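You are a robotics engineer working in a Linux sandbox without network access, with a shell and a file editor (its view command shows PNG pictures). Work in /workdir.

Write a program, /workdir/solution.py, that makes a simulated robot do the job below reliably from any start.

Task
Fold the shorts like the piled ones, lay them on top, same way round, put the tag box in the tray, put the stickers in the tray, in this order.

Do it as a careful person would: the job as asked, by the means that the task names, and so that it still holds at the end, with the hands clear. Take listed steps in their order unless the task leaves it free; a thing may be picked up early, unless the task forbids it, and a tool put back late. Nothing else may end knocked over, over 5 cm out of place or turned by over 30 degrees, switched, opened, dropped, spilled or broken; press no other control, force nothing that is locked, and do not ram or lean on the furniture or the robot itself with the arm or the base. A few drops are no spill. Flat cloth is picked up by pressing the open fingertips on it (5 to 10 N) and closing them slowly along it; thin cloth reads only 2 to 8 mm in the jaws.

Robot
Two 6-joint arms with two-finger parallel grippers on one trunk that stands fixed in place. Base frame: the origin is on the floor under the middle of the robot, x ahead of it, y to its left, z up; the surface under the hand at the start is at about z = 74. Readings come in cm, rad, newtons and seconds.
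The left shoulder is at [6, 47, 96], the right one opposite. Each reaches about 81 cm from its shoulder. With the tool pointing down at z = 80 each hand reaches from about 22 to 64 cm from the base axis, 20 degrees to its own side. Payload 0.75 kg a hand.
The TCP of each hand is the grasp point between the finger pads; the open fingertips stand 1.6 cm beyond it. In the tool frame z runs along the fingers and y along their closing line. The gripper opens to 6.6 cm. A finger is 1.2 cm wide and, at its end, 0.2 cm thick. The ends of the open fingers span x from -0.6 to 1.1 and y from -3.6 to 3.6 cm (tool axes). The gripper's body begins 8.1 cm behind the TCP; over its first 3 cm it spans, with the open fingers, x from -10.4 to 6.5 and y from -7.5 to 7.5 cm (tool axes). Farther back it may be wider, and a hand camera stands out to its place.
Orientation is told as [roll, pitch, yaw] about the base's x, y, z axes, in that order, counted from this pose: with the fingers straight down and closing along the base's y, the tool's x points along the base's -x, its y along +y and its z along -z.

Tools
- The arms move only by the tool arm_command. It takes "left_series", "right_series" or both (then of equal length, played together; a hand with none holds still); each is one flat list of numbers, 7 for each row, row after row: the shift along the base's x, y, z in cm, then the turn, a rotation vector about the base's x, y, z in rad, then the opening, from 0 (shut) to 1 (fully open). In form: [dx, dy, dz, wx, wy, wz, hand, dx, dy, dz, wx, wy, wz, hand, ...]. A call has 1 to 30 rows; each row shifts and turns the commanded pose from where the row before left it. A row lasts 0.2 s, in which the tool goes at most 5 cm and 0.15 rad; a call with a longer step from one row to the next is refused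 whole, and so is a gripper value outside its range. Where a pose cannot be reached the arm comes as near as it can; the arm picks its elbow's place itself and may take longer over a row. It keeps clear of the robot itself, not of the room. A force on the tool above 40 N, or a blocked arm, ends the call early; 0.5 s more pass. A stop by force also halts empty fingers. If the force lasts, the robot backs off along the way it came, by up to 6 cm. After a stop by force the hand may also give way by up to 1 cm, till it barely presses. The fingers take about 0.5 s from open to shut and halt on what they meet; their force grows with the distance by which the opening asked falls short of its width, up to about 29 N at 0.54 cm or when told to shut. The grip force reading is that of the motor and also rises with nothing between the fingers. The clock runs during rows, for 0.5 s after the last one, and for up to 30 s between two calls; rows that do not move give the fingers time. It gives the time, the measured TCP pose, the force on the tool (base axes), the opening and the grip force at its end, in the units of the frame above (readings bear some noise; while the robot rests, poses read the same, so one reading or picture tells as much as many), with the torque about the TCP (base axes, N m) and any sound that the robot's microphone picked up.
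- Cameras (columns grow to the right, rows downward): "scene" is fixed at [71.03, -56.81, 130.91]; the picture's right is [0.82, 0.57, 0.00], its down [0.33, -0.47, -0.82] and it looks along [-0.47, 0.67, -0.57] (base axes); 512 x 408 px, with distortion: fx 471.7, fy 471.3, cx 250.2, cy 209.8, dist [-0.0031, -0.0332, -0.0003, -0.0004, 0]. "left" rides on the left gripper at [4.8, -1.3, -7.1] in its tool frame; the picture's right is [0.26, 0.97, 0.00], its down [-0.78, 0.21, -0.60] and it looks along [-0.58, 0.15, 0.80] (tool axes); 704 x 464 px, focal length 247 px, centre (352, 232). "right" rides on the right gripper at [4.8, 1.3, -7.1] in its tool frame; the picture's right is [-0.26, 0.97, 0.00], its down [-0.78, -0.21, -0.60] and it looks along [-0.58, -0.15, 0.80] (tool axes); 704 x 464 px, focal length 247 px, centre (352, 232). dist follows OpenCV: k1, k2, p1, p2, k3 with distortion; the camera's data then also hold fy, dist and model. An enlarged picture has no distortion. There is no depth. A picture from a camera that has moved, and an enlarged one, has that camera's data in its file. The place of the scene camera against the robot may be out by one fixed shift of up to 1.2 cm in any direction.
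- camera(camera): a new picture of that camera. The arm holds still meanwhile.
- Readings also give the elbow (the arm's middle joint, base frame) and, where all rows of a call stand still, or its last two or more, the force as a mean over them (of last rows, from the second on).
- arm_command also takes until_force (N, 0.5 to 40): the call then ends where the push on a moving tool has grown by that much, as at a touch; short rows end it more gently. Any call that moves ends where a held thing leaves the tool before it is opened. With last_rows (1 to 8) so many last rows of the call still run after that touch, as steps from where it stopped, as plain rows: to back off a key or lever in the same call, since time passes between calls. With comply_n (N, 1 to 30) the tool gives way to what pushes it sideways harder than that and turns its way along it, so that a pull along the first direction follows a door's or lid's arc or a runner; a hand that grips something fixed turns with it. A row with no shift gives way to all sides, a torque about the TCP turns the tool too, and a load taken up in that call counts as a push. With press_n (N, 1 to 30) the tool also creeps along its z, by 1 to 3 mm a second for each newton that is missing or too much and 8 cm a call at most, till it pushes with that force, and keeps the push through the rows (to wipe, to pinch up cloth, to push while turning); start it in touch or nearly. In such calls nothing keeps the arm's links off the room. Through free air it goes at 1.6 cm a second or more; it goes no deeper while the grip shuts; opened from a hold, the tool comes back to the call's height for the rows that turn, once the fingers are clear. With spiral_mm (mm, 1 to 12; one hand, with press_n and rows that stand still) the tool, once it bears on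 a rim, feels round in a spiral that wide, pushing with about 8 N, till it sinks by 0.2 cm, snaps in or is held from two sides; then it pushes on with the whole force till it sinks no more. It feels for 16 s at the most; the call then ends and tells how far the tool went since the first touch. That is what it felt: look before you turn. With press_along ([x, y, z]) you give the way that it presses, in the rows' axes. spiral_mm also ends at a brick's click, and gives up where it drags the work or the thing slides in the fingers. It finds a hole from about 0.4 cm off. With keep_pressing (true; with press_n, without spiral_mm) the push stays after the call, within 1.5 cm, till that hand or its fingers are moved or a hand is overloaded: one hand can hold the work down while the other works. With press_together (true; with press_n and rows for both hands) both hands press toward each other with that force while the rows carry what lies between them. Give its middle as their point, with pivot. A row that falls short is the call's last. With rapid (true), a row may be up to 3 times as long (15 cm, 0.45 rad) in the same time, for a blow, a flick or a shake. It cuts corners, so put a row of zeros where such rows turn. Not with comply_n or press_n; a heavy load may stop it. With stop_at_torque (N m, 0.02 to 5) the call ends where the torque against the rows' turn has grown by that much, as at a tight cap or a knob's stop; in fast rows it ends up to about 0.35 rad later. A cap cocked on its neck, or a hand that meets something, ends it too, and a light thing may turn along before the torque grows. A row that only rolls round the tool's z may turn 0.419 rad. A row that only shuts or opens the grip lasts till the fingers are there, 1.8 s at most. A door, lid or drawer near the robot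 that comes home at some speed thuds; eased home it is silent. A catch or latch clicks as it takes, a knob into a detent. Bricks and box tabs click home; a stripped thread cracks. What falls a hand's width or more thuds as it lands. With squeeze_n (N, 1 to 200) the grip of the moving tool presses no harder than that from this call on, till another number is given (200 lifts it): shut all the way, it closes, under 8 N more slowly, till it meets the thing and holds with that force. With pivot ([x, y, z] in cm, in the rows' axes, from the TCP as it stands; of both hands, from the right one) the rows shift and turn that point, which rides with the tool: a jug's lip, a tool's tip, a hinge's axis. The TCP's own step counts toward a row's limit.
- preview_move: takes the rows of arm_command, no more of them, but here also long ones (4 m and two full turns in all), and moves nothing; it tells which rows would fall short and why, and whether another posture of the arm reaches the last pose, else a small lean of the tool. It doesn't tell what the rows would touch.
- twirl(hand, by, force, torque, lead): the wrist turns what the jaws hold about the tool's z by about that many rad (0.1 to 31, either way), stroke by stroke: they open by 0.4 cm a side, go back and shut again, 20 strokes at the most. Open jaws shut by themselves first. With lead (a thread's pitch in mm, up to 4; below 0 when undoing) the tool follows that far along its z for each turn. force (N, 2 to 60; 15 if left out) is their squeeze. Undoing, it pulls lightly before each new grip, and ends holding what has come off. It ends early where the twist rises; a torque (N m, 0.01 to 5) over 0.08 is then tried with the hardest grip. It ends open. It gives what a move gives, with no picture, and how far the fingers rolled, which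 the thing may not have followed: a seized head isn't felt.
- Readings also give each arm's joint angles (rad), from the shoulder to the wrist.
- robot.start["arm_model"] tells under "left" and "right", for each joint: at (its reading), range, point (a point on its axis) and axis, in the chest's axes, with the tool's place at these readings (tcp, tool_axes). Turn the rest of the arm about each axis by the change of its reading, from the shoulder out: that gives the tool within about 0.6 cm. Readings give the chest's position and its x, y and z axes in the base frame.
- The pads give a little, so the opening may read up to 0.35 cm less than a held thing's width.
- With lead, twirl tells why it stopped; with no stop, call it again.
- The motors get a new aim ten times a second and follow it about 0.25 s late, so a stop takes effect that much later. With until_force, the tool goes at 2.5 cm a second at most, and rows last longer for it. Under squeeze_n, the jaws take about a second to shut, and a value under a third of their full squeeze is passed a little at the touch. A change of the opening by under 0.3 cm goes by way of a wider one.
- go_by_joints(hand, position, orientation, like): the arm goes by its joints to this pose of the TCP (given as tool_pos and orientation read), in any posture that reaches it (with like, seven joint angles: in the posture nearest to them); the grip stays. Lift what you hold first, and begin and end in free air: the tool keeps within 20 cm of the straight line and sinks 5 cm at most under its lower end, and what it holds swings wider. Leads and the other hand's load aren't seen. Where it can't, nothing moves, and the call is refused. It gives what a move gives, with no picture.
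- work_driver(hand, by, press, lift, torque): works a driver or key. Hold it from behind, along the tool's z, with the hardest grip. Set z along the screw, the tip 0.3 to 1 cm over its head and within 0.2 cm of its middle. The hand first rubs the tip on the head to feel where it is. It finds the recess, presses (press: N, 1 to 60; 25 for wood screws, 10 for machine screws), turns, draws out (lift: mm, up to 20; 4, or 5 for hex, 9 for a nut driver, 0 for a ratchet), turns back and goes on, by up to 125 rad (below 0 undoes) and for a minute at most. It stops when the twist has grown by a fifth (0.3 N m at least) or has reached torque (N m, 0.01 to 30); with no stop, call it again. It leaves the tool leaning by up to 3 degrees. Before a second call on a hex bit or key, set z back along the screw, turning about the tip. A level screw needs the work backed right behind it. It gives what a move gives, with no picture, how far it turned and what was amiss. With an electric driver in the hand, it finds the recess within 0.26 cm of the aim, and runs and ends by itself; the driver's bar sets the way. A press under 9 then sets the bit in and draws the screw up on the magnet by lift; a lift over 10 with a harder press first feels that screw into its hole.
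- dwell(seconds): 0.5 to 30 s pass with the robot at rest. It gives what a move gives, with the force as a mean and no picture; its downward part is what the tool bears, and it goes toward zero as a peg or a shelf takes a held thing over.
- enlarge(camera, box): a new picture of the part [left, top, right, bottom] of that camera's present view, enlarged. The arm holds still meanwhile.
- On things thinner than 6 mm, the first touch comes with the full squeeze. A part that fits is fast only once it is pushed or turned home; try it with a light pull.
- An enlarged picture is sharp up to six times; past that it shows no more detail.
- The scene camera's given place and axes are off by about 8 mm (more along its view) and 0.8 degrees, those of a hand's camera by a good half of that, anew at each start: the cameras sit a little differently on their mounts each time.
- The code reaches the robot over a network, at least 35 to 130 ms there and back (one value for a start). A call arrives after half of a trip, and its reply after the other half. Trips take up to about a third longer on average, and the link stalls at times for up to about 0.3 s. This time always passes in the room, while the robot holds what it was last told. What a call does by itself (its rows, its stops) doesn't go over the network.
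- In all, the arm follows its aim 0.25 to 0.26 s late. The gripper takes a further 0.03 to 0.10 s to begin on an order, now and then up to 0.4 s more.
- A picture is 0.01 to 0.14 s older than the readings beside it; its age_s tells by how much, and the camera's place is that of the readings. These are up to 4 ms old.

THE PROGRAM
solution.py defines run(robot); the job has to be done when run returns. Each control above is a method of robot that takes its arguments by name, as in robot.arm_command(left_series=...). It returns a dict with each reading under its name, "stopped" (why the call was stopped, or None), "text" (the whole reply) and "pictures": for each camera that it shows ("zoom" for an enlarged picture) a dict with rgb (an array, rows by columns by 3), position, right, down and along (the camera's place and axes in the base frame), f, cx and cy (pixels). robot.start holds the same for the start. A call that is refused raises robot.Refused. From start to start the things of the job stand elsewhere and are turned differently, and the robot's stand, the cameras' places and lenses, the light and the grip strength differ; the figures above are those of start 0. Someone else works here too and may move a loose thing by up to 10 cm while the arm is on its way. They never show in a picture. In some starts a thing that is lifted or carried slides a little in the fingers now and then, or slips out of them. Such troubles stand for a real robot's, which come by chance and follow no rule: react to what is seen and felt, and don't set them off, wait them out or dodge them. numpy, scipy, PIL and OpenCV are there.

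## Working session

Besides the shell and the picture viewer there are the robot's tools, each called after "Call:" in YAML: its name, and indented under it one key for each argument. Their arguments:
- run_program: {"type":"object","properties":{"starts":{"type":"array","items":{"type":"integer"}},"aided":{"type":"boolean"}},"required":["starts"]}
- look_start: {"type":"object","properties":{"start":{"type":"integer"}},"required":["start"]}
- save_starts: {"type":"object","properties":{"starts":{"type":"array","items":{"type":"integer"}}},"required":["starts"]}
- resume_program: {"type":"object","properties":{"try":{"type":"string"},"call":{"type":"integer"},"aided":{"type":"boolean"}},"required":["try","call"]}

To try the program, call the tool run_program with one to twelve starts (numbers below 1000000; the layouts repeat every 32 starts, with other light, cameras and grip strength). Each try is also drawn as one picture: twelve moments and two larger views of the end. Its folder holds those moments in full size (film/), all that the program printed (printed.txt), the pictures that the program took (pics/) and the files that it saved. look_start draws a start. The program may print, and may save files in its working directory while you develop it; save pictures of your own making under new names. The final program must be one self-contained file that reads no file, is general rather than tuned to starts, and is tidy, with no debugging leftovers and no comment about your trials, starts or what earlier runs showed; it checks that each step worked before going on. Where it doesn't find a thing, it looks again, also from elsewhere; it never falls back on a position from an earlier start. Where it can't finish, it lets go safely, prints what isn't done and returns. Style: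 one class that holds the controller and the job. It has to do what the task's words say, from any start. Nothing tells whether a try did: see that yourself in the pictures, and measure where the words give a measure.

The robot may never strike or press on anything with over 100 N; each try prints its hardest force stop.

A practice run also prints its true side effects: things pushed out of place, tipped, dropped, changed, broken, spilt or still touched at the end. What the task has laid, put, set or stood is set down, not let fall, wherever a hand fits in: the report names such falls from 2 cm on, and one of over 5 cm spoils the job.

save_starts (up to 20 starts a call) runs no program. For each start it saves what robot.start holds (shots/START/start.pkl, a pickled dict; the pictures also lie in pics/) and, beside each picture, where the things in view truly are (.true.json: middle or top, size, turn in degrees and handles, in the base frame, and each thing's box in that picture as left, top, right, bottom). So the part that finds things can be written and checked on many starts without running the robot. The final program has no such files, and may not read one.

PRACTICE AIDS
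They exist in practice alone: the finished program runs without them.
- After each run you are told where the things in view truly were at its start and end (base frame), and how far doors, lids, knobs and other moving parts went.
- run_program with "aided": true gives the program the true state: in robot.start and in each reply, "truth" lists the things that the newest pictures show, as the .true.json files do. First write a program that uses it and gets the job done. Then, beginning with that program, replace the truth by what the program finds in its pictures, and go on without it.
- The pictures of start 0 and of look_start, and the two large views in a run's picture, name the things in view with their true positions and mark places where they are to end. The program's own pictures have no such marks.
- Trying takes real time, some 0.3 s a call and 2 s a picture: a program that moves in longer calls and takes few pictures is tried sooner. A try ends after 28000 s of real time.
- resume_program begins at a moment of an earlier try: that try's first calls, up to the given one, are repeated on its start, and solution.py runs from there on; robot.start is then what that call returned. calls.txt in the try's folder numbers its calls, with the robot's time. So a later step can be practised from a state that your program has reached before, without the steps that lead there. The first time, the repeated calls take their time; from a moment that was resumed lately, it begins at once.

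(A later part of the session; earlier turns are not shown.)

Call:
run_program:
  starts: [332,333,334,335,336,337,338,339,340,341,342,343]

```text
start 332: the program ran to its end; ended at 550 s after 353 calls; force stops 0; side effects: none; picture: runs/087_start332/film.png
truly, at the start (base frame, cm): red shorts middle [48.8, -33.0, 74.3], its own corners (two of the hem, then the upper outer ends) [[25.0, -1.3, 74.6], [25.0, -64.7, 74.6], [73.0, -52.8, 74.7], [72.9, -13.5, 75.1]], the middle of its top edge [73.0, -33.0, 74.2], 100% lying open; tag box middle [37.1, 26.2, 75.4], turned 78.0 degrees; order tray top [48.0, 11.0, 74.4], turned -90.0 degrees; stickers middle [30.8, 8.0, 75.3], turned -66.0 degrees; tray middle [48.0, 11.0, 76.0], turned -90.0 degrees
truly, at the end (base frame, cm): red shorts middle [41.0, -79.8, 78.1], its own corners (two of the hem, then the upper outer ends) [[50.0, -94.6, 75.7], [51.7, -96.2, 78.0], [55.5, -84.9, 77.5], [52.7, -85.7, 79.2]], the middle of its top edge [53.9, -66.3, 78.9], 30% lying open; tag box middle [47.7, 8.3, 75.8], turned 179.0 degrees; order tray top [48.0, 11.0, 74.4], turned -90.0 degrees; stickers middle [47.8, 14.7, 75.7], turned -156.0 degrees

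start 333: the program ran to its end; ended at 538 s after 356 calls; force stops 0; side effects: none; picture: runs/087_start333/film.png
truly, at the start (base frame, cm): red shorts middle [48.8, -28.0, 74.3], its own corners (two of the hem, then the upper outer ends) [[25.0, 3.7, 74.6], [25.0, -59.7, 74.6], [73.0, -47.8, 74.7], [72.9, -8.5, 75.1]], the middle of its top edge [73.0, -28.0, 74.2], 100% lying open; tag box middle [25.2, 8.7, 75.4], turned 3.0 degrees; order tray top [48.0, 16.0, 74.4], turned -90.0 degrees; stickers middle [34.9, 13.4, 75.3], turned 163.0 degrees; tray middle [48.0, 16.0, 76.0], turned -90.0 degrees
truly, at the end (base frame, cm): red shorts middle [37.5, -77.4, 78.1], its own corners (two of the hem, then the upper outer ends) [[44.7, -94.3, 77.1], [46.6, -94.9, 77.6], [52.2, -84.2, 77.7], [50.2, -82.8, 79.4]], the middle of its top edge [52.4, -64.5, 77.8], 31% lying open; tag box middle [47.6, 13.2, 75.8], turned 1.0 degrees; order tray top [48.0, 16.0, 74.4], turned -90.0 degrees; stickers middle [48.1, 19.9, 75.7], turned 73.0 degrees

start 334: the program ran to its end; ended at 543 s after 374 calls; force stops 0; side effects: none; picture: runs/087_start334/film.png
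truly, at the start (base frame, cm): red shorts middle [48.8, -38.0, 74.3], its own corners (two of the hem, then the upper outer ends) [[25.0, -6.3, 74.6], [25.0, -69.7, 74.6], [73.0, -57.8, 74.7], [72.9, -18.5, 75.1]], the middle of its top edge [73.0, -38.0, 74.2], 100% lying open; tag box middle [33.0, 21.7, 75.4], turned 142.0 degrees; order tray top [48.0, 6.0, 74.4], turned -90.0 degrees; stickers middle [34.6, -0.9, 75.3], turned 122.0 degrees; tray middle [48.0, 6.0, 76.0], turned -90.0 degrees
truly, at the end (base frame, cm): red shorts middle [40.3, -85.4, 78.1], its own corners (two of the hem, then the upper outer ends) [[50.9, -100.9, 77.0], [51.6, -101.3, 77.8], [55.5, -89.0, 77.7], [53.9, -89.2, 80.0]], the middle of its top edge [52.4, -69.9, 78.4], 30% lying open; tag box middle [48.3, 2.8, 75.8], turned 180.0 degrees; order tray top [48.0, 6.0, 74.4], turned -90.0 degrees; stickers middle [47.9, 9.4, 75.7], turned 33.0 degrees

start 335: the program ran to its end; ended at 537 s after 365 calls; force stops 0; side effects: none; picture: runs/087_start335/film.png
truly, at the start (base frame, cm): red shorts middle [48.8, -38.0, 74.3], its own corners (two of the hem, then the upper outer ends) [[25.0, -6.3, 74.6], [25.0, -69.7, 74.6], [73.0, -57.8, 74.7], [72.9, -18.5, 75.1]], the middle of its top edge [73.0, -38.0, 74.2], 100% lying open; tag box middle [33.7, 9.7, 75.4], turned 105.0 degrees; order tray top [48.0, 6.0, 74.4], turned -90.0 degrees; stickers middle [32.0, -1.5, 75.3], turned 155.0 degrees; tray middle [48.0, 6.0, 76.0], turned -90.0 degrees
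truly, at the end (base frame, cm): red shorts middle [41.4, -84.3, 78.1], its own corners (two of the hem, then the upper outer ends) [[48.6, -101.0, 77.0], [50.7, -101.0, 78.6], [56.3, -88.9, 77.6], [54.5, -90.5, 79.2]], the middle of its top edge [55.4, -71.7, 79.3], 31% lying open; tag box middle [48.0, 3.3, 75.8], turned -180.0 degrees; order tray top [48.0, 6.0, 74.4], turned -90.0 degrees; stickers middle [47.7, 9.9, 75.7], turned 66.0 degrees

start 336: the program ran to its end; ended at 506 s after 348 calls; force stops 0; side effects: none; picture: runs/087_start336/film.png
truly, at the start (base frame, cm): red shorts middle [43.8, -33.0, 74.3], its own corners (two of the hem, then the upper outer ends) [[20.0, -1.3, 74.6], [20.0, -64.7, 74.6], [68.0, -52.8, 74.7], [67.9, -13.5, 75.1]], the middle of its top edge [68.0, -33.0, 74.2], 100% lying open; tag box middle [38.2, 24.6, 75.4], turned -177.0 degrees; order tray top [43.0, 11.0, 74.4], turned -90.0 degrees; stickers middle [23.7, 16.9, 75.3], turned 84.0 degrees; tray middle [43.0, 11.0, 76.0], turned -90.0 degrees
truly, at the end (base frame, cm): red shorts middle [34.8, -79.7, 78.1], its own corners (two of the hem, then the upper outer ends) [[39.4, -98.0, 76.9], [40.2, -97.0, 78.4], [49.3, -86.5, 77.4], [47.2, -88.8, 78.7]], the middle of its top edge [51.3, -70.1, 79.1], 31% lying open; tag box middle [43.2, 8.3, 75.8], turned 179.0 degrees; order tray top [43.0, 11.0, 74.4], turned -90.0 degrees; stickers middle [42.9, 14.5, 75.7], turned -6.0 degrees

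start 337: the program ran to its end; ended at 512 s after 351 calls; force stops 0; side effects: none; picture: runs/087_start337/film.png
truly, at the start (base frame, cm): red shorts middle [48.8, -33.0, 74.3], its own corners (two of the hem, then the upper outer ends) [[25.0, -1.3, 74.6], [25.0, -64.7, 74.6], [73.0, -52.8, 74.7], [72.9, -13.5, 75.1]], the middle of its top edge [73.0, -33.0, 74.2], 100% lying open; tag box middle [32.5, 17.0, 75.4], turned -133.0 degrees; order tray top [48.0, 11.0, 74.4], turned -90.0 degrees; stickers middle [35.4, 4.8, 75.3], turned 6.0 degrees; tray middle [48.0, 11.0, 76.0], turned -90.0 degrees
truly, at the end (base frame, cm): red shorts middle [46.8, -81.3, 78.1], its own corners (two of the hem, then the upper outer ends) [[54.8, -97.9, 76.3], [55.6, -97.9, 77.7], [62.3, -86.1, 76.7], [59.2, -87.9, 79.3]], the middle of its top edge [61.1, -68.9, 79.6], 30% lying open; tag box middle [47.6, 8.4, 75.8], turned 180.0 degrees; order tray top [47.9, 11.1, 74.4], turned -89.0 degrees; stickers middle [47.6, 14.4, 75.7], turned -84.0 degrees

start 338: the program ran to its end; ended at 545 s after 373 calls; force stops 0; side effects: none; picture: runs/087_start338/film.png
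truly, at the start (base frame, cm): red shorts middle [48.8, -28.0, 74.3], its own corners (two of the hem, then the upper outer ends) [[25.0, 3.7, 74.6], [25.0, -59.7, 74.6], [73.0, -47.8, 74.7], [72.9, -8.5, 75.1]], the middle of its top edge [73.0, -28.0, 74.2], 100% lying open; tag box middle [34.5, 8.0, 75.4], turned -19.0 degrees; order tray top [48.0, 16.0, 74.4], turned -90.0 degrees; stickers middle [44.7, 31.4, 75.3], turned -64.0 degrees; tray middle [48.0, 16.0, 76.0], turned -90.0 degrees
truly, at the end (base frame, cm): red shorts middle [39.1, -74.7, 78.1], its own corners (two of the hem, then the upper outer ends) [[46.3, -89.9, 77.3], [47.8, -91.7, 78.2], [54.8, -80.3, 77.3], [52.7, -80.0, 79.4]], the middle of its top edge [54.0, -61.1, 78.4], 32% lying open; tag box middle [47.6, 13.4, 75.8], turned 0.0 degrees; order tray top [48.0, 16.0, 74.4], turned -90.0 degrees; stickers middle [47.7, 19.7, 75.7], turned -147.0 degrees

start 339: the program ran to its end; ended at 527 s after 355 calls; force stops 0; side effects: none; picture: runs/087_start339/film.png
truly, at the start (base frame, cm): red shorts middle [53.8, -28.0, 74.3], its own corners (two of the hem, then the upper outer ends) [[30.0, 3.7, 74.6], [30.0, -59.7, 74.6], [78.0, -47.8, 74.7], [77.9, -8.5, 75.1]], the middle of its top edge [78.0, -28.0, 74.2], 100% lying open; tag box middle [41.7, 30.0, 75.4], turned 110.0 degrees; order tray top [53.0, 16.0, 74.4], turned -90.0 degrees; stickers middle [39.2, 14.9, 75.3], turned -32.0 degrees; tray middle [53.0, 16.0, 76.0], turned -90.0 degrees
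truly, at the end (base frame, cm): red shorts middle [44.1, -75.3, 78.1], its own corners (two of the hem, then the upper outer ends) [[51.9, -92.8, 77.7], [54.1, -92.3, 77.8], [57.3, -82.2, 77.9], [55.6, -81.5, 80.0]], the middle of its top edge [58.2, -62.9, 78.4], 29% lying open; tag box middle [52.4, 13.2, 75.8], turned 179.0 degrees; order tray top [53.0, 16.0, 74.4], turned -90.0 degrees; stickers middle [52.8, 19.6, 75.7], turned -123.0 degrees

start 340: the program ran to its end; ended at 573 s after 402 calls; force stops 0; side effects: none; picture: runs/087_start340/film.png
truly, at the start (base frame, cm): red shorts middle [48.8, -23.0, 74.3], its own corners (two of the hem, then the upper outer ends) [[25.0, 8.7, 74.6], [25.0, -54.7, 74.6], [73.0, -42.8, 74.7], [72.9, -3.5, 75.1]], the middle of its top edge [73.0, -23.0, 74.2], 100% lying open; tag box middle [32.9, 35.0, 75.4], turned -180.0 degrees; order tray top [48.0, 21.0, 74.4], turned -90.0 degrees; stickers middle [35.0, 15.1, 75.3], turned -150.0 degrees; tray middle [48.0, 21.0, 76.0], turned -90.0 degrees
truly, at the end (base frame, cm): red shorts middle [40.4, -69.4, 78.1], its own corners (two of the hem, then the upper outer ends) [[48.2, -85.5, 77.6], [47.4, -87.7, 77.2], [54.5, -76.8, 77.4], [52.7, -75.4, 79.4]], the middle of its top edge [55.9, -57.3, 77.8], 30% lying open; tag box middle [47.8, 18.3, 75.8], turned -179.0 degrees; order tray top [48.0, 21.0, 74.4], turned -90.0 degrees; stickers middle [47.6, 25.2, 75.7], turned 128.0 degrees; tray middle [48.0, 21.0, 76.0], turned -90.0 degrees

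start 341: the program ran to its end; ended at 537 s after 347 calls; force stops 0; side effects: none; picture: runs/087_start341/film.png
truly, at the start (base frame, cm): red shorts middle [48.8, -18.0, 74.3], its own corners (two of the hem, then the upper outer ends) [[25.0, 13.7, 74.6], [25.0, -49.7, 74.6], [73.0, -37.8, 74.7], [72.9, 1.5, 75.1]], the middle of its top edge [73.0, -18.0, 74.2], 100% lying open; tag box middle [28.6, 39.3, 75.4], turned -65.0 degrees; order tray top [48.0, 26.0, 74.4], turned -90.0 degrees; stickers middle [26.4, 25.8, 75.3], turned -14.0 degrees; tray middle [48.0, 26.0, 76.0], turned -90.0 degrees
truly, at the end (base frame, cm): red shorts middle [43.4, -65.4, 78.1], its own corners (two of the hem, then the upper outer ends) [[53.2, -81.6, 75.3], [53.7, -80.2, 77.6], [57.4, -69.4, 77.3], [55.9, -72.3, 79.1]], the middle of its top edge [56.8, -53.7, 79.0], 30% lying open; tag box middle [47.7, 23.3, 75.8], turned 0.0 degrees; order tray top [48.0, 26.0, 74.4], turned -90.0 degrees; stickers middle [47.9, 29.8, 75.7], turned -104.0 degrees; tray middle [48.0, 26.0, 76.0], turned -90.0 degrees; folded red shorts middle [43.3, -67.3, 76.4], turned -83.0 degrees

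start 342: the program ran to its end; ended at 529 s after 340 calls; force stops 0; side effects: none; picture: runs/087_start342/film.png
truly, at the start (base frame, cm): red shorts middle [43.8, -33.0, 74.3], its own corners (two of the hem, then the upper outer ends) [[20.0, -1.3, 74.6], [20.0, -64.7, 74.6], [68.0, -52.8, 74.7], [67.9, -13.5, 75.1]], the middle of its top edge [68.0, -33.0, 74.2], 100% lying open; tag box middle [27.6, 18.5, 75.4], turned -67.0 degrees; order tray top [43.0, 11.0, 74.4], turned -90.0 degrees; stickers middle [28.9, 4.6, 75.3], turned 87.0 degrees; tray middle [43.0, 11.0, 76.0], turned -90.0 degrees
truly, at the end (base frame, cm): red shorts middle [37.8, -79.4, 78.1], its own corners (two of the hem, then the upper outer ends) [[44.8, -97.8, 76.6], [45.9, -95.6, 78.9], [51.6, -85.6, 77.5], [49.3, -88.1, 78.8]], the middle of its top edge [52.9, -69.3, 79.3], 31% lying open; tag box middle [42.9, 8.3, 75.8], turned 0.0 degrees; order tray top [43.0, 11.0, 74.4], turned -90.0 degrees; stickers middle [42.9, 14.8, 75.7], turned -4.0 degrees

start 343: the program ran to its end; ended at 519 s after 346 calls; force stops 0; side effects: none; picture: runs/087_start343/film.png
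truly, at the start (base frame, cm): red shorts middle [53.8, -18.0, 74.3], its own corners (two of the hem, then the upper outer ends) [[30.0, 13.7, 74.6], [30.0, -49.7, 74.6], [78.0, -37.8, 74.7], [77.9, 1.5, 75.1]], the middle of its top edge [78.0, -18.0, 74.2], 100% lying open; tag box middle [37.6, 37.5, 75.4], turned -171.0 degrees; order tray top [53.0, 26.0, 74.4], turned -90.0 degrees; stickers middle [35.3, 24.2, 75.3], turned 133.0 degrees; tray middle [53.0, 26.0, 76.0], turned -90.0 degrees
truly, at the end (base frame, cm): red shorts middle [46.6, -66.1, 78.1], its own corners (two of the hem, then the upper outer ends) [[53.7, -82.8, 76.8], [54.5, -81.8, 78.5], [61.8, -70.7, 77.5], [60.0, -73.6, 78.8]], the middle of its top edge [62.0, -55.1, 79.1], 31% lying open; tag box middle [52.9, 23.3, 75.8], turned -180.0 degrees; order tray top [53.0, 26.0, 74.4], turned -90.0 degrees; stickers middle [52.8, 29.6, 75.7], turned 43.0 degrees; tray middle [53.0, 26.0, 76.0], turned -90.0 degrees
```

```bash
cd /workdir && python3 - <<'E'
s=open('ends.py').read().rstrip()
s=s[:-1]+'''\'087_start332':"50.0 -94.6 51.7 -96.2 55.5 -84.9 52.7 -85.7 53.9 -66.3",
'087_start333':"44.7 -94.3 46.6 -94.9 52.2 -84.2 50.2 -82.8 52.4 -64.5",
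'087_start334':"50.9 -100.9 51.6 -101.3 55.5 -89.0 53.9 -89.2 52.4 -69.9",
'087_start335':"48.6 -101.0 50.7 -101.0 56.3 -88.9 54.5 -90.5 55.4 -71.7",
'087_start336':"39.4 -98.0 40.2 -97.0 49.3 -86.5 47.2 -88.8 51.3 -70.1",
'087_start337':"54.8 -97.9 55.6 -97.9 62.3 -86.1 59.2 -87.9 61.1 -68.9",
'087_start338':"46.3 -89.9 47.8 -91.7 54.8 -80.3 52.7 -80.0 54.0 -61.1",
'087_start339':"51.9 -92.8 54.1 -92.3 57.3 -82.2 55.6 -81.5 58.2 -62.9",
'087_start340':"48.2 -85.5 47.4 -87.7 54.5 -76.8 52.7 -75.4 55.9 -57.3",
'087_start341':"53.2 -81.6 53.7 -80.2 57.4 -69.4 55.9 -72.3 56.8 -53.7",
'087_start342':"44.8 -97.8 45.9 -95.6 51.6 -85.6 49.3 -88.1 52.9 -69.3",
'087_start343':"53.7 -82.8 54.5 -81.8 61.8 -70.7 60.0 -73.6 62.0 -55.1",
}
'''
open('ends.py','w').write(s)
E
cat runs/087*/printed.txt; python3 una.py 087
```

```text
087_start332 seen overhang far/left/near/right [ 0.2  0.4 -0.5  0.1] true far/left/right [-0.  -0.9 -1.2]
087_start333 seen overhang far/left/near/right [ 0.2 -0.1  0.1  0.5] true far/left/right [ 0.2 -1.  -0.4]
087_start334 seen overhang far/left/near/right [-1.2  0.4  1.1  0.3] true far/left/right [-1.4  0.1 -0.8]
087_start335 seen overhang far/left/near/right [-0.2  1.7  0.8 -0.8] true far/left/right [-0.2  0.4 -2.6]
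087_start336 seen overhang far/left/near/right [1.1 0.6 0.2 0.8] true far/left/right [ 0.4 -2.  -0.7]
087_start337 seen overhang far/left/near/right [ 1.  -0.   0.8  0.1] true far/left/right [ 0.5 -1.9 -1.2]
087_start338 seen overhang far/left/near/right [ 1.4  0.5 -0.4  0.2] true far/left/right [ 1.4  0.3 -1.4]
087_start339 seen overhang far/left/near/right [ 0.7  1.  -0.1  0.1] true far/left/right [ 0.4 -1.3 -0.9]
087_start340 seen overhang far/left/near/right [ 1.   0.1 -0.5  0.9] true far/left/right [ 1.  -0.9 -0.3]
087_start341 seen overhang far/left/near/right [ 1.7 -0.2 -0.6  0.2] true far/left/right [ 1.1 -4.  -0.5]
087_start342 seen overhang far/left/near/right [0.2 0.1 0.2 0.2] true far/left/right [-0.4 -2.4 -0.4]
087_start343 seen overhang far/left/near/right [ 1.  -0.3  0.6  0. ] true far/left/right [ 0.3 -2.7 -1.3]
```

View /workdir/view/t.png

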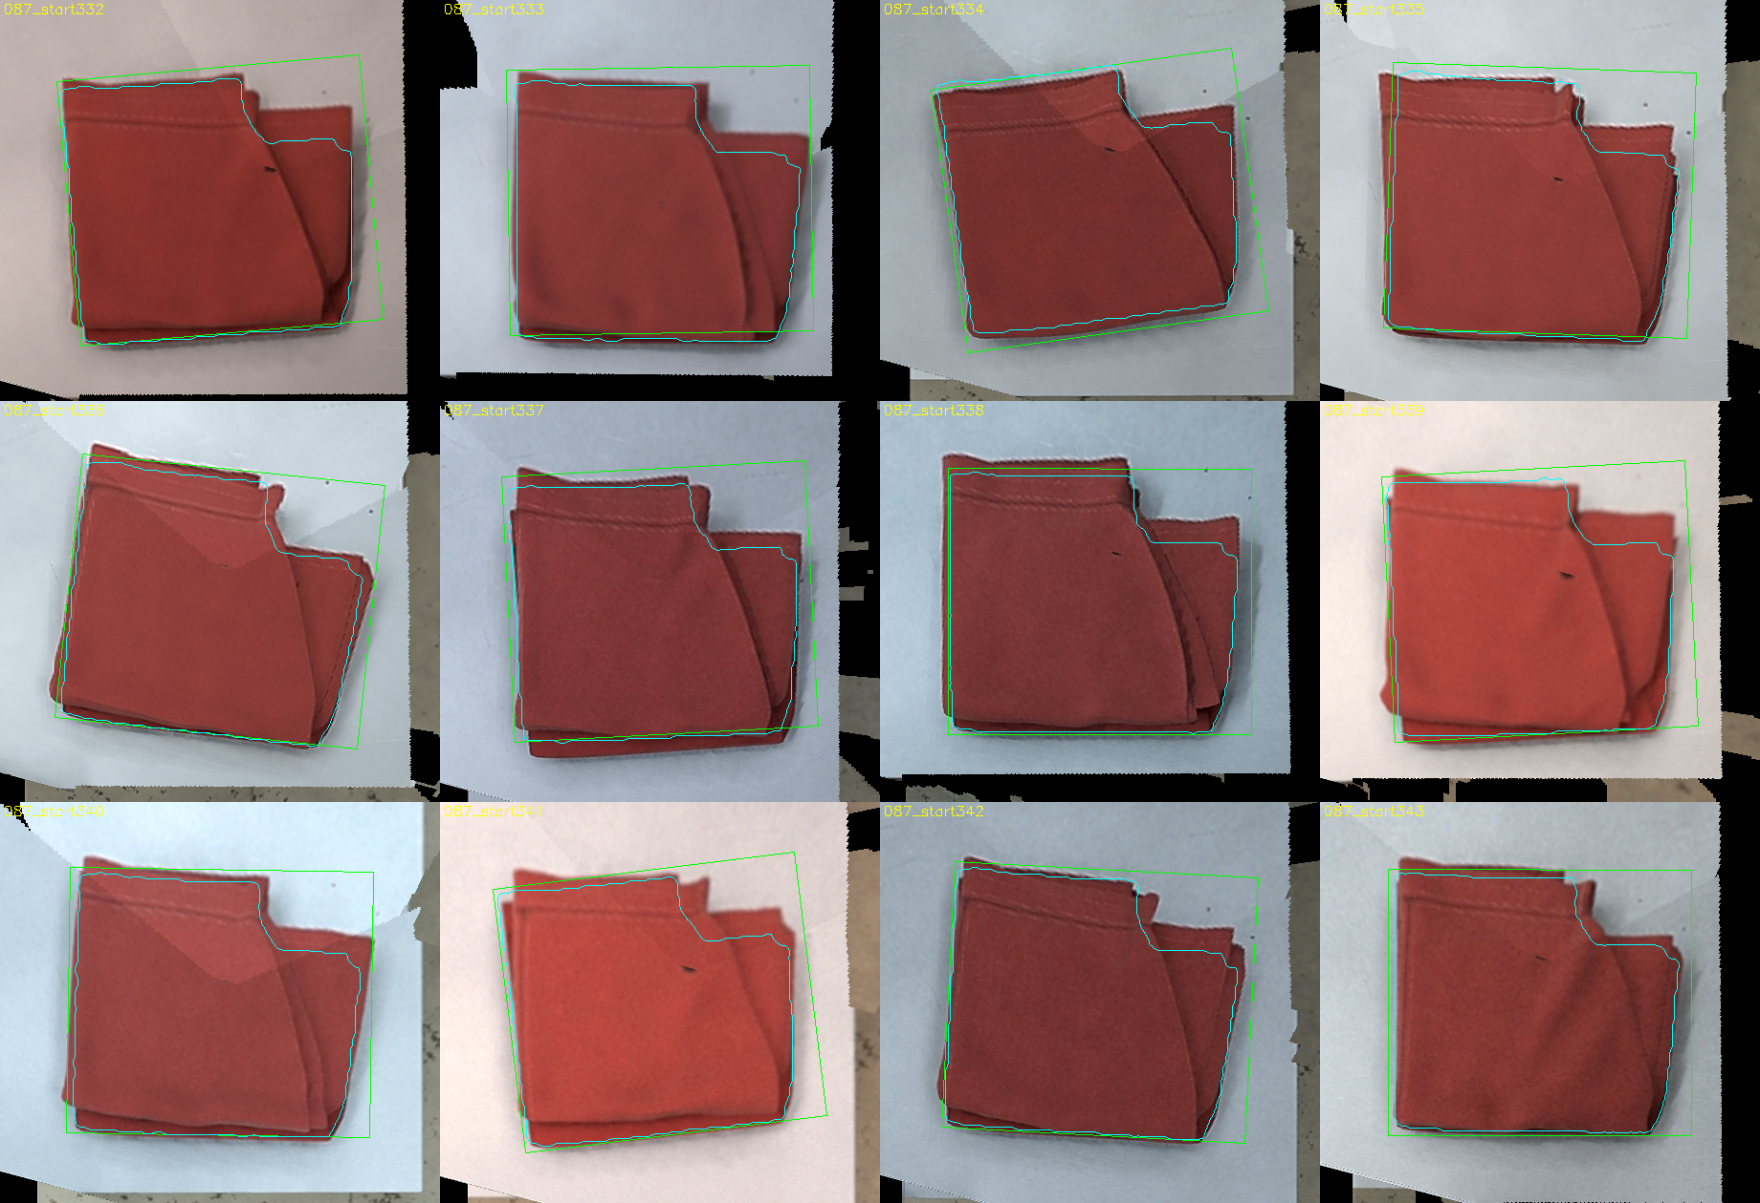

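Call:
run_program:
  starts: [344,345,346,347,348,349,350,351,352,353,354,355]

```text
start 344: the program ran to its end; ended at 540 s after 370 calls; force stops 0; side effects: none; picture: runs/088_start344/film.png
truly, at the start (base frame, cm): red shorts middle [48.8, -33.0, 74.3], its own corners (two of the hem, then the upper outer ends) [[25.0, -1.3, 74.6], [25.0, -64.7, 74.6], [73.0, -52.8, 74.7], [72.9, -13.5, 75.1]], the middle of its top edge [73.0, -33.0, 74.2], 100% lying open; tag box middle [40.0, 27.9, 75.4], turned -122.0 degrees; order tray top [48.0, 11.0, 74.4], turned -90.0 degrees; stickers middle [34.1, 1.9, 75.3], turned -88.0 degrees; tray middle [48.0, 11.0, 76.0], turned -90.0 degrees
truly, at the end (base frame, cm): red shorts middle [39.4, -80.6, 78.1], its own corners (two of the hem, then the upper outer ends) [[46.5, -96.7, 77.3], [48.8, -98.4, 77.0], [53.9, -87.9, 77.7], [52.3, -85.5, 79.2]], the middle of its top edge [54.1, -68.1, 77.6], 32% lying open; tag box middle [47.5, 8.7, 75.8], turned -179.0 degrees; order tray top [47.4, 11.2, 74.4], turned -88.0 degrees; stickers middle [47.4, 14.8, 75.7], turned -177.0 degrees

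start 345: the program ran to its end; ended at 559 s after 377 calls; force stops 0; side effects: none; picture: runs/088_start345/film.png
truly, at the start (base frame, cm): red shorts middle [53.8, -28.0, 74.3], its own corners (two of the hem, then the upper outer ends) [[30.0, 3.7, 74.6], [30.0, -59.7, 74.6], [78.0, -47.8, 74.7], [77.9, -8.5, 75.1]], the middle of its top edge [78.0, -28.0, 74.2], 100% lying open; tag box middle [38.6, 24.1, 75.4], turned 49.0 degrees; order tray top [53.0, 16.0, 74.4], turned -90.0 degrees; stickers middle [38.6, 11.6, 75.3], turned -79.0 degrees; tray middle [53.0, 16.0, 76.0], turned -90.0 degrees
truly, at the end (base frame, cm): red shorts middle [49.5, -74.8, 78.1], its own corners (two of the hem, then the upper outer ends) [[55.3, -91.0, 77.3], [57.8, -91.9, 76.4], [65.5, -80.5, 76.8], [64.5, -79.0, 79.3]], the middle of its top edge [64.3, -60.8, 77.4], 32% lying open; tag box middle [52.6, 13.2, 75.8], turned 0.0 degrees; order tray top [53.0, 16.0, 74.4], turned -90.0 degrees; stickers middle [52.5, 19.9, 75.7], turned -168.0 degrees

start 346: the program ran to its end; ended at 469 s after 317 calls; force stops 0; side effects: none; picture: runs/088_start346/film.png
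truly, at the start (base frame, cm): red shorts middle [48.8, -38.0, 74.3], its own corners (two of the hem, then the upper outer ends) [[25.0, -6.3, 74.6], [25.0, -69.7, 74.6], [73.0, -57.8, 74.7], [72.9, -18.5, 75.1]], the middle of its top edge [73.0, -38.0, 74.2], 100% lying open; tag box middle [34.4, 12.5, 75.4], turned 113.0 degrees; order tray top [48.0, 6.0, 74.4], turned -90.0 degrees; stickers middle [32.5, 2.0, 75.3], turned 33.0 degrees; tray middle [48.0, 6.0, 76.0], turned -90.0 degrees
truly, at the end (base frame, cm): red shorts middle [44.0, -86.1, 78.0], its own corners (two of the hem, then the upper outer ends) [[49.1, -102.9, 76.2], [51.7, -102.2, 77.0], [59.1, -90.7, 74.7], [55.4, -95.0, 78.6]], the middle of its top edge [59.2, -76.9, 78.5], 30% lying open; tag box middle [48.1, 3.6, 75.8], turned 179.0 degrees; order tray top [48.0, 6.0, 74.4], turned -90.0 degrees; stickers middle [47.9, 9.8, 75.7], turned -57.0 degrees

start 347: the program ran to its end; ended at 522 s after 352 calls; force stops 0; side effects: none; picture: runs/088_start347/film.png
truly, at the start (base frame, cm): red shorts middle [53.8, -23.0, 74.3], its own corners (two of the hem, then the upper outer ends) [[30.0, 8.7, 74.6], [30.0, -54.7, 74.6], [78.0, -42.8, 74.7], [77.9, -3.5, 75.1]], the middle of its top edge [78.0, -23.0, 74.2], 100% lying open; tag box middle [36.9, 28.3, 75.4], turned -2.0 degrees; order tray top [53.0, 21.0, 74.4], turned -90.0 degrees; stickers middle [33.1, 15.6, 75.3], turned 167.0 degrees; tray middle [53.0, 21.0, 76.0], turned -90.0 degrees
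truly, at the end (base frame, cm): red shorts middle [43.2, -72.0, 78.1], its own corners (two of the hem, then the upper outer ends) [[49.4, -88.9, 77.3], [49.6, -89.5, 77.8], [57.9, -79.0, 77.8], [55.2, -80.2, 80.1]], the middle of its top edge [59.5, -61.6, 79.5], 30% lying open; tag box middle [52.7, 18.2, 75.8], turned -1.0 degrees; order tray top [53.0, 21.0, 74.4], turned -90.0 degrees; stickers middle [52.7, 24.6, 75.7], turned 78.0 degrees

start 348: the program ran to its end; ended at 519 s after 360 calls; force stops 0; side effects: none; picture: runs/088_start348/film.png
truly, at the start (base frame, cm): red shorts middle [43.8, -18.0, 74.3], its own corners (two of the hem, then the upper outer ends) [[20.0, 13.7, 74.6], [20.0, -49.7, 74.6], [68.0, -37.8, 74.7], [67.9, 1.5, 75.0]], the middle of its top edge [68.0, -18.0, 74.2], 100% lying open; tag box middle [23.8, 18.0, 75.4], turned -86.0 degrees; order tray top [43.0, 26.0, 74.4], turned -90.0 degrees; stickers middle [27.6, 40.4, 75.3], turned 147.0 degrees; tray middle [43.0, 26.0, 76.0], turned -90.0 degrees
truly, at the end (base frame, cm): red shorts middle [37.2, -64.7, 78.1], its own corners (two of the hem, then the upper outer ends) [[43.5, -80.2, 77.3], [44.7, -83.2, 77.3], [52.1, -72.1, 77.3], [49.8, -70.3, 79.4]], the middle of its top edge [52.7, -52.4, 77.4], 32% lying open; tag box middle [42.9, 23.2, 75.8], turned -1.0 degrees; order tray top [43.0, 26.0, 74.4], turned -90.0 degrees; stickers middle [42.9, 29.8, 75.7], turned 58.0 degrees; tray middle [43.0, 26.0, 76.0], turned -90.0 degrees; folded red shorts middle [37.6, -66.6, 76.4], turned -90.0 degrees; folded red shorts middle [36.8, -67.8, 74.8], turned -93.0 degrees

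start 349: the program ran to its end; ended at 531 s after 347 calls; force stops 0; side effects: none; picture: runs/088_start349/film.png
truly, at the start (base frame, cm): red shorts middle [53.8, -28.0, 74.3], its own corners (two of the hem, then the upper outer ends) [[30.0, 3.7, 74.6], [30.0, -59.7, 74.6], [78.0, -47.8, 74.7], [77.9, -8.5, 75.1]], the middle of its top edge [78.0, -28.0, 74.2], 100% lying open; tag box middle [41.4, 32.0, 75.4], turned 22.0 degrees; order tray top [53.0, 16.0, 74.4], turned -90.0 degrees; stickers middle [38.7, 13.0, 75.3], turned 10.0 degrees; tray middle [53.0, 16.0, 76.0], turned -90.0 degrees
truly, at the end (base frame, cm): red shorts middle [46.6, -74.3, 78.1], its own corners (two of the hem, then the upper outer ends) [[53.6, -90.9, 78.0], [54.8, -91.8, 78.3], [62.0, -80.2, 77.5], [60.6, -79.1, 79.5]], the middle of its top edge [61.3, -60.5, 77.9], 31% lying open; tag box middle [52.7, 13.3, 75.8], turned -1.0 degrees; order tray top [53.0, 16.0, 74.4], turned -90.0 degrees; stickers middle [52.6, 19.7, 75.7], turned -78.0 degrees

start 350: the program ran to its end; ended at 453 s after 329 calls; force stops 0; side effects: none; picture: runs/088_start350/film.png
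truly, at the start (base frame, cm): red shorts middle [48.8, -38.0, 74.3], its own corners (two of the hem, then the upper outer ends) [[25.0, -6.3, 74.6], [25.0, -69.7, 74.6], [73.0, -57.8, 74.7], [72.9, -18.5, 75.1]], the middle of its top edge [73.0, -38.0, 74.2], 100% lying open; tag box middle [41.7, 21.8, 75.4], turned 177.0 degrees; order tray top [48.0, 6.0, 74.4], turned -90.0 degrees; stickers middle [34.7, 0.8, 75.3], turned 110.0 degrees; tray middle [48.0, 6.0, 76.0], turned -90.0 degrees
truly, at the end (base frame, cm): red shorts middle [41.2, -85.7, 78.1], its own corners (two of the hem, then the upper outer ends) [[48.8, -102.3, 77.0], [50.7, -101.3, 78.0], [57.1, -90.0, 77.5], [53.1, -93.5, 78.8]], the middle of its top edge [55.5, -74.8, 80.0], 31% lying open; tag box middle [48.0, 3.5, 75.8], turned 180.0 degrees; order tray top [48.1, 5.9, 74.4], turned -90.0 degrees; stickers middle [48.2, 9.4, 75.7], turned 16.0 degrees

start 351: the program ran to its end; ended at 528 s after 369 calls; force stops 0; side effects: none; picture: runs/088_start351/film.png
truly, at the start (base frame, cm): red shorts middle [48.8, -28.0, 74.3], its own corners (two of the hem, then the upper outer ends) [[25.0, 3.7, 74.6], [25.0, -59.7, 74.6], [73.0, -47.8, 74.7], [72.9, -8.5, 75.1]], the middle of its top edge [73.0, -28.0, 74.2], 100% lying open; tag box middle [32.7, 23.2, 75.4], turned -11.0 degrees; order tray top [48.0, 16.0, 74.4], turned -90.0 degrees; stickers middle [33.3, 13.8, 75.3], turned -49.0 degrees; tray middle [48.0, 16.0, 76.0], turned -90.0 degrees
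truly, at the end (base frame, cm): red shorts middle [41.3, -74.8, 78.1], its own corners (two of the hem, then the upper outer ends) [[48.5, -92.3, 77.9], [49.3, -92.3, 78.3], [55.9, -80.8, 77.7], [53.8, -80.6, 79.2]], the middle of its top edge [56.0, -61.8, 78.8], 31% lying open; tag box middle [48.0, 13.2, 75.8], turned 0.0 degrees; order tray top [48.0, 16.0, 74.4], turned -90.0 degrees; stickers middle [47.8, 19.5, 75.7], turned -137.0 degrees

start 352: the program ran to its end; ended at 503 s after 350 calls; force stops 0; side effects: none; picture: runs/088_start352/film.png
truly, at the start (base frame, cm): red shorts middle [48.8, -23.0, 74.3], its own corners (two of the hem, then the upper outer ends) [[25.0, 8.7, 74.6], [25.0, -54.7, 74.6], [73.0, -42.8, 74.7], [72.9, -3.5, 75.1]], the middle of its top edge [73.0, -23.0, 74.2], 100% lying open; tag box middle [33.8, 28.2, 75.4], turned 61.0 degrees; order tray top [48.0, 21.0, 74.4], turned -90.0 degrees; stickers middle [29.5, 12.9, 75.3], turned 176.0 degrees; tray middle [48.0, 21.0, 76.0], turned -90.0 degrees
truly, at the end (base frame, cm): red shorts middle [42.8, -70.8, 78.1], its own corners (two of the hem, then the upper outer ends) [[48.5, -88.7, 76.3], [50.3, -89.0, 77.2], [56.0, -78.6, 77.5], [54.6, -77.3, 79.8]], the middle of its top edge [58.2, -59.3, 78.0], 30% lying open; tag box middle [47.8, 18.4, 75.8], turned 0.0 degrees; order tray top [48.0, 21.0, 74.4], turned -90.0 degrees; stickers middle [47.7, 25.1, 75.7], turned 87.0 degrees; tray middle [48.0, 21.0, 76.0], turned -90.0 degrees

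start 353: the program ran to its end; ended at 488 s after 341 calls; force stops 0; side effects: none; picture: runs/088_start353/film.png
truly, at the start (base frame, cm): red shorts middle [53.8, -28.0, 74.3], its own corners (two of the hem, then the upper outer ends) [[30.0, 3.7, 74.6], [30.0, -59.7, 74.6], [78.0, -47.8, 74.7], [77.9, -8.5, 75.1]], the middle of its top edge [78.0, -28.0, 74.2], 100% lying open; tag box middle [31.6, 14.6, 75.4], turned 27.0 degrees; order tray top [53.0, 16.0, 74.4], turned -90.0 degrees; stickers middle [40.9, 11.5, 75.3], turned 91.0 degrees; tray middle [53.0, 16.0, 76.0], turned -90.0 degrees
truly, at the end (base frame, cm): red shorts middle [51.2, -75.5, 78.1], its own corners (two of the hem, then the upper outer ends) [[59.4, -90.9, 76.9], [61.1, -92.4, 76.6], [67.5, -79.5, 76.8], [64.2, -80.7, 79.2]], the middle of its top edge [64.4, -61.8, 79.7], 31% lying open; tag box middle [52.7, 13.1, 75.8], turned -2.0 degrees; order tray top [53.0, 16.0, 74.4], turned -90.0 degrees; stickers middle [52.6, 19.3, 75.7], turned 1.0 degrees

start 354: the program ran to its end; ended at 536 s after 343 calls; force stops 0; side effects: none; picture: runs/088_start354/film.png
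truly, at the start (base frame, cm): red shorts middle [53.8, -18.0, 74.3], its own corners (two of the hem, then the upper outer ends) [[30.0, 13.7, 74.6], [30.0, -49.7, 74.6], [78.0, -37.8, 74.7], [77.9, 1.5, 75.1]], the middle of its top edge [78.0, -18.0, 74.2], 100% lying open; tag box middle [37.5, 40.2, 75.4], turned -27.0 degrees; order tray top [53.0, 26.0, 74.4], turned -90.0 degrees; stickers middle [34.8, 24.2, 75.3], turned 170.0 degrees; tray middle [53.0, 26.0, 76.0], turned -90.0 degrees
truly, at the end (base frame, cm): red shorts middle [43.5, -65.1, 78.1], its own corners (two of the hem, then the upper outer ends) [[51.0, -82.9, 77.4], [51.7, -81.1, 78.1], [58.1, -69.6, 77.4], [56.6, -72.1, 78.8]], the middle of its top edge [58.1, -53.6, 79.1], 30% lying open; tag box middle [52.8, 23.2, 75.8], turned 0.0 degrees; order tray top [53.0, 26.0, 74.4], turned -90.0 degrees; stickers middle [52.8, 30.0, 75.7], turned 80.0 degrees; tray middle [53.0, 26.0, 76.0], turned -90.0 degrees; folded red shorts middle [43.9, -67.0, 76.4], turned -90.0 degrees

start 355: the program ran to its end; ended at 566 s after 353 calls; force stops 0; side effects: none; picture: runs/088_start355/film.png
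truly, at the start (base frame, cm): red shorts middle [48.8, -23.0, 74.3], its own corners (two of the hem, then the upper outer ends) [[25.0, 8.7, 74.6], [25.0, -54.7, 74.6], [73.0, -42.8, 74.7], [72.9, -3.5, 75.1]], the middle of its top edge [73.0, -23.0, 74.2], 100% lying open; tag box middle [27.0, 23.7, 75.4], turned -5.0 degrees; order tray top [48.0, 21.0, 74.4], turned -90.0 degrees; stickers middle [26.7, 16.0, 75.3], turned -93.0 degrees; tray middle [48.0, 21.0, 76.0], turned -90.0 degrees
truly, at the end (base frame, cm): red shorts middle [40.2, -69.6, 78.1], its own corners (two of the hem, then the upper outer ends) [[46.8, -85.4, 77.3], [48.2, -87.0, 77.9], [55.5, -76.1, 77.5], [53.5, -76.2, 78.8]], the middle of its top edge [55.9, -56.9, 78.4], 31% lying open; tag box middle [47.8, 18.4, 75.8], turned 0.0 degrees; order tray top [48.0, 21.0, 74.4], turned -90.0 degrees; stickers middle [47.8, 24.9, 75.7], turned 178.0 degrees; tray middle [48.0, 21.0, 76.0], turned -90.0 degrees
```

```bash
cd /workdir && python3 - <<'E'
s=open('ends.py').read().rstrip()
s=s[:-1]+'''\'088_start344':"46.5 -96.7 48.8 -98.4 53.9 -87.9 52.3 -85.5 54.1 -68.1",
'088_start345':"55.3 -91.0 57.8 -91.9 65.5 -80.5 64.5 -79.0 64.3 -60.8",
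'088_start346':"49.1 -102.9 51.7 -102.2 59.1 -90.7 55.4 -95.0 59.2 -76.9",
'088_start347':"49.4 -88.9 49.6 -89.5 57.9 -79.0 55.2 -80.2 59.5 -61.6",
'088_start348':"43.5 -80.2 44.7 -83.2 52.1 -72.1 49.8 -70.3 52.7 -52.4",
'088_start349':"53.6 -90.9 54.8 -91.8 62.0 -80.2 60.6 -79.1 61.3 -60.5",
'088_start350':"48.8 -102.3 50.7 -101.3 57.1 -90.0 53.1 -93.5 55.5 -74.8",
'088_start351':"48.5 -92.3 49.3 -92.3 55.9 -80.8 53.8 -80.6 56.0 -61.8",
'088_start352':"48.5 -88.7 50.3 -89.0 56.0 -78.6 54.6 -77.3 58.2 -59.3",
'088_start353':"59.4 -90.9 61.1 -92.4 67.5 -79.5 64.2 -80.7 64.4 -61.8",
'088_start354':"51.0 -82.9 51.7 -81.1 58.1 -69.6 56.6 -72.1 58.1 -53.6",
'088_start355':"46.8 -85.4 48.2 -87.0 55.5 -76.1 53.5 -76.2 55.9 -56.9",
}
'''
open('ends.py','w').write(s)
E
cat runs/088*/printed.txt; python3 una.py 088
```

```text
088_start344 seen overhang far/left/near/right [-0.3  0.1  0.7  0.2] true far/left/right [-0.5 -0.8 -0.5]
088_start345 seen overhang far/left/near/right [1.  0.7 1.  0. ] true far/left/right [ 1.   0.1 -0.8]
088_start346 seen overhang far/left/near/right [ 1.1  0.7  2.3 -0. ] true far/left/right [ 1.2 -3.8 -1.5]
088_start347 seen overhang far/left/near/right [ 1.8 -0.   1.4  1.2] true far/left/right [ 1.  -3.7 -0.1]
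088_start348 seen overhang far/left/near/right [ 1.2 -0.4  0.1  1.4] true far/left/right [ 1.2 -1.7  0.8]
088_start349 seen overhang far/left/near/right [ 0.7  0.5 -0.   0.7] true far/left/right [ 0.7  0.1 -0.5]
088_start350 seen overhang far/left/near/right [ 1.2 -0.1  0.7  0.4] true far/left/right [ 0.5 -3.8 -0.9]
088_start351 seen overhang far/left/near/right [ 0.4  0.3 -0.4  0.5] true far/left/right [ 0.2 -0.3 -0.8]
088_start352 seen overhang far/left/near/right [ 1.1 -0.  -0.5  0.3] true far/left/right [ 0.6 -1.  -0.4]
088_start353 seen overhang far/left/near/right [ 1.2  1.5  0.9 -1.3] true far/left/right [ 1.5  1.1 -2.1]
088_start354 seen overhang far/left/near/right [ 0.7 -0.3 -0.5  1. ] true far/left/right [ 0.2 -2.5  0.1]
088_start355 seen overhang far/left/near/right [ 1.2  0.3  0.2 -0.1] true far/left/right [ 0.9 -0.  -1.3]
```

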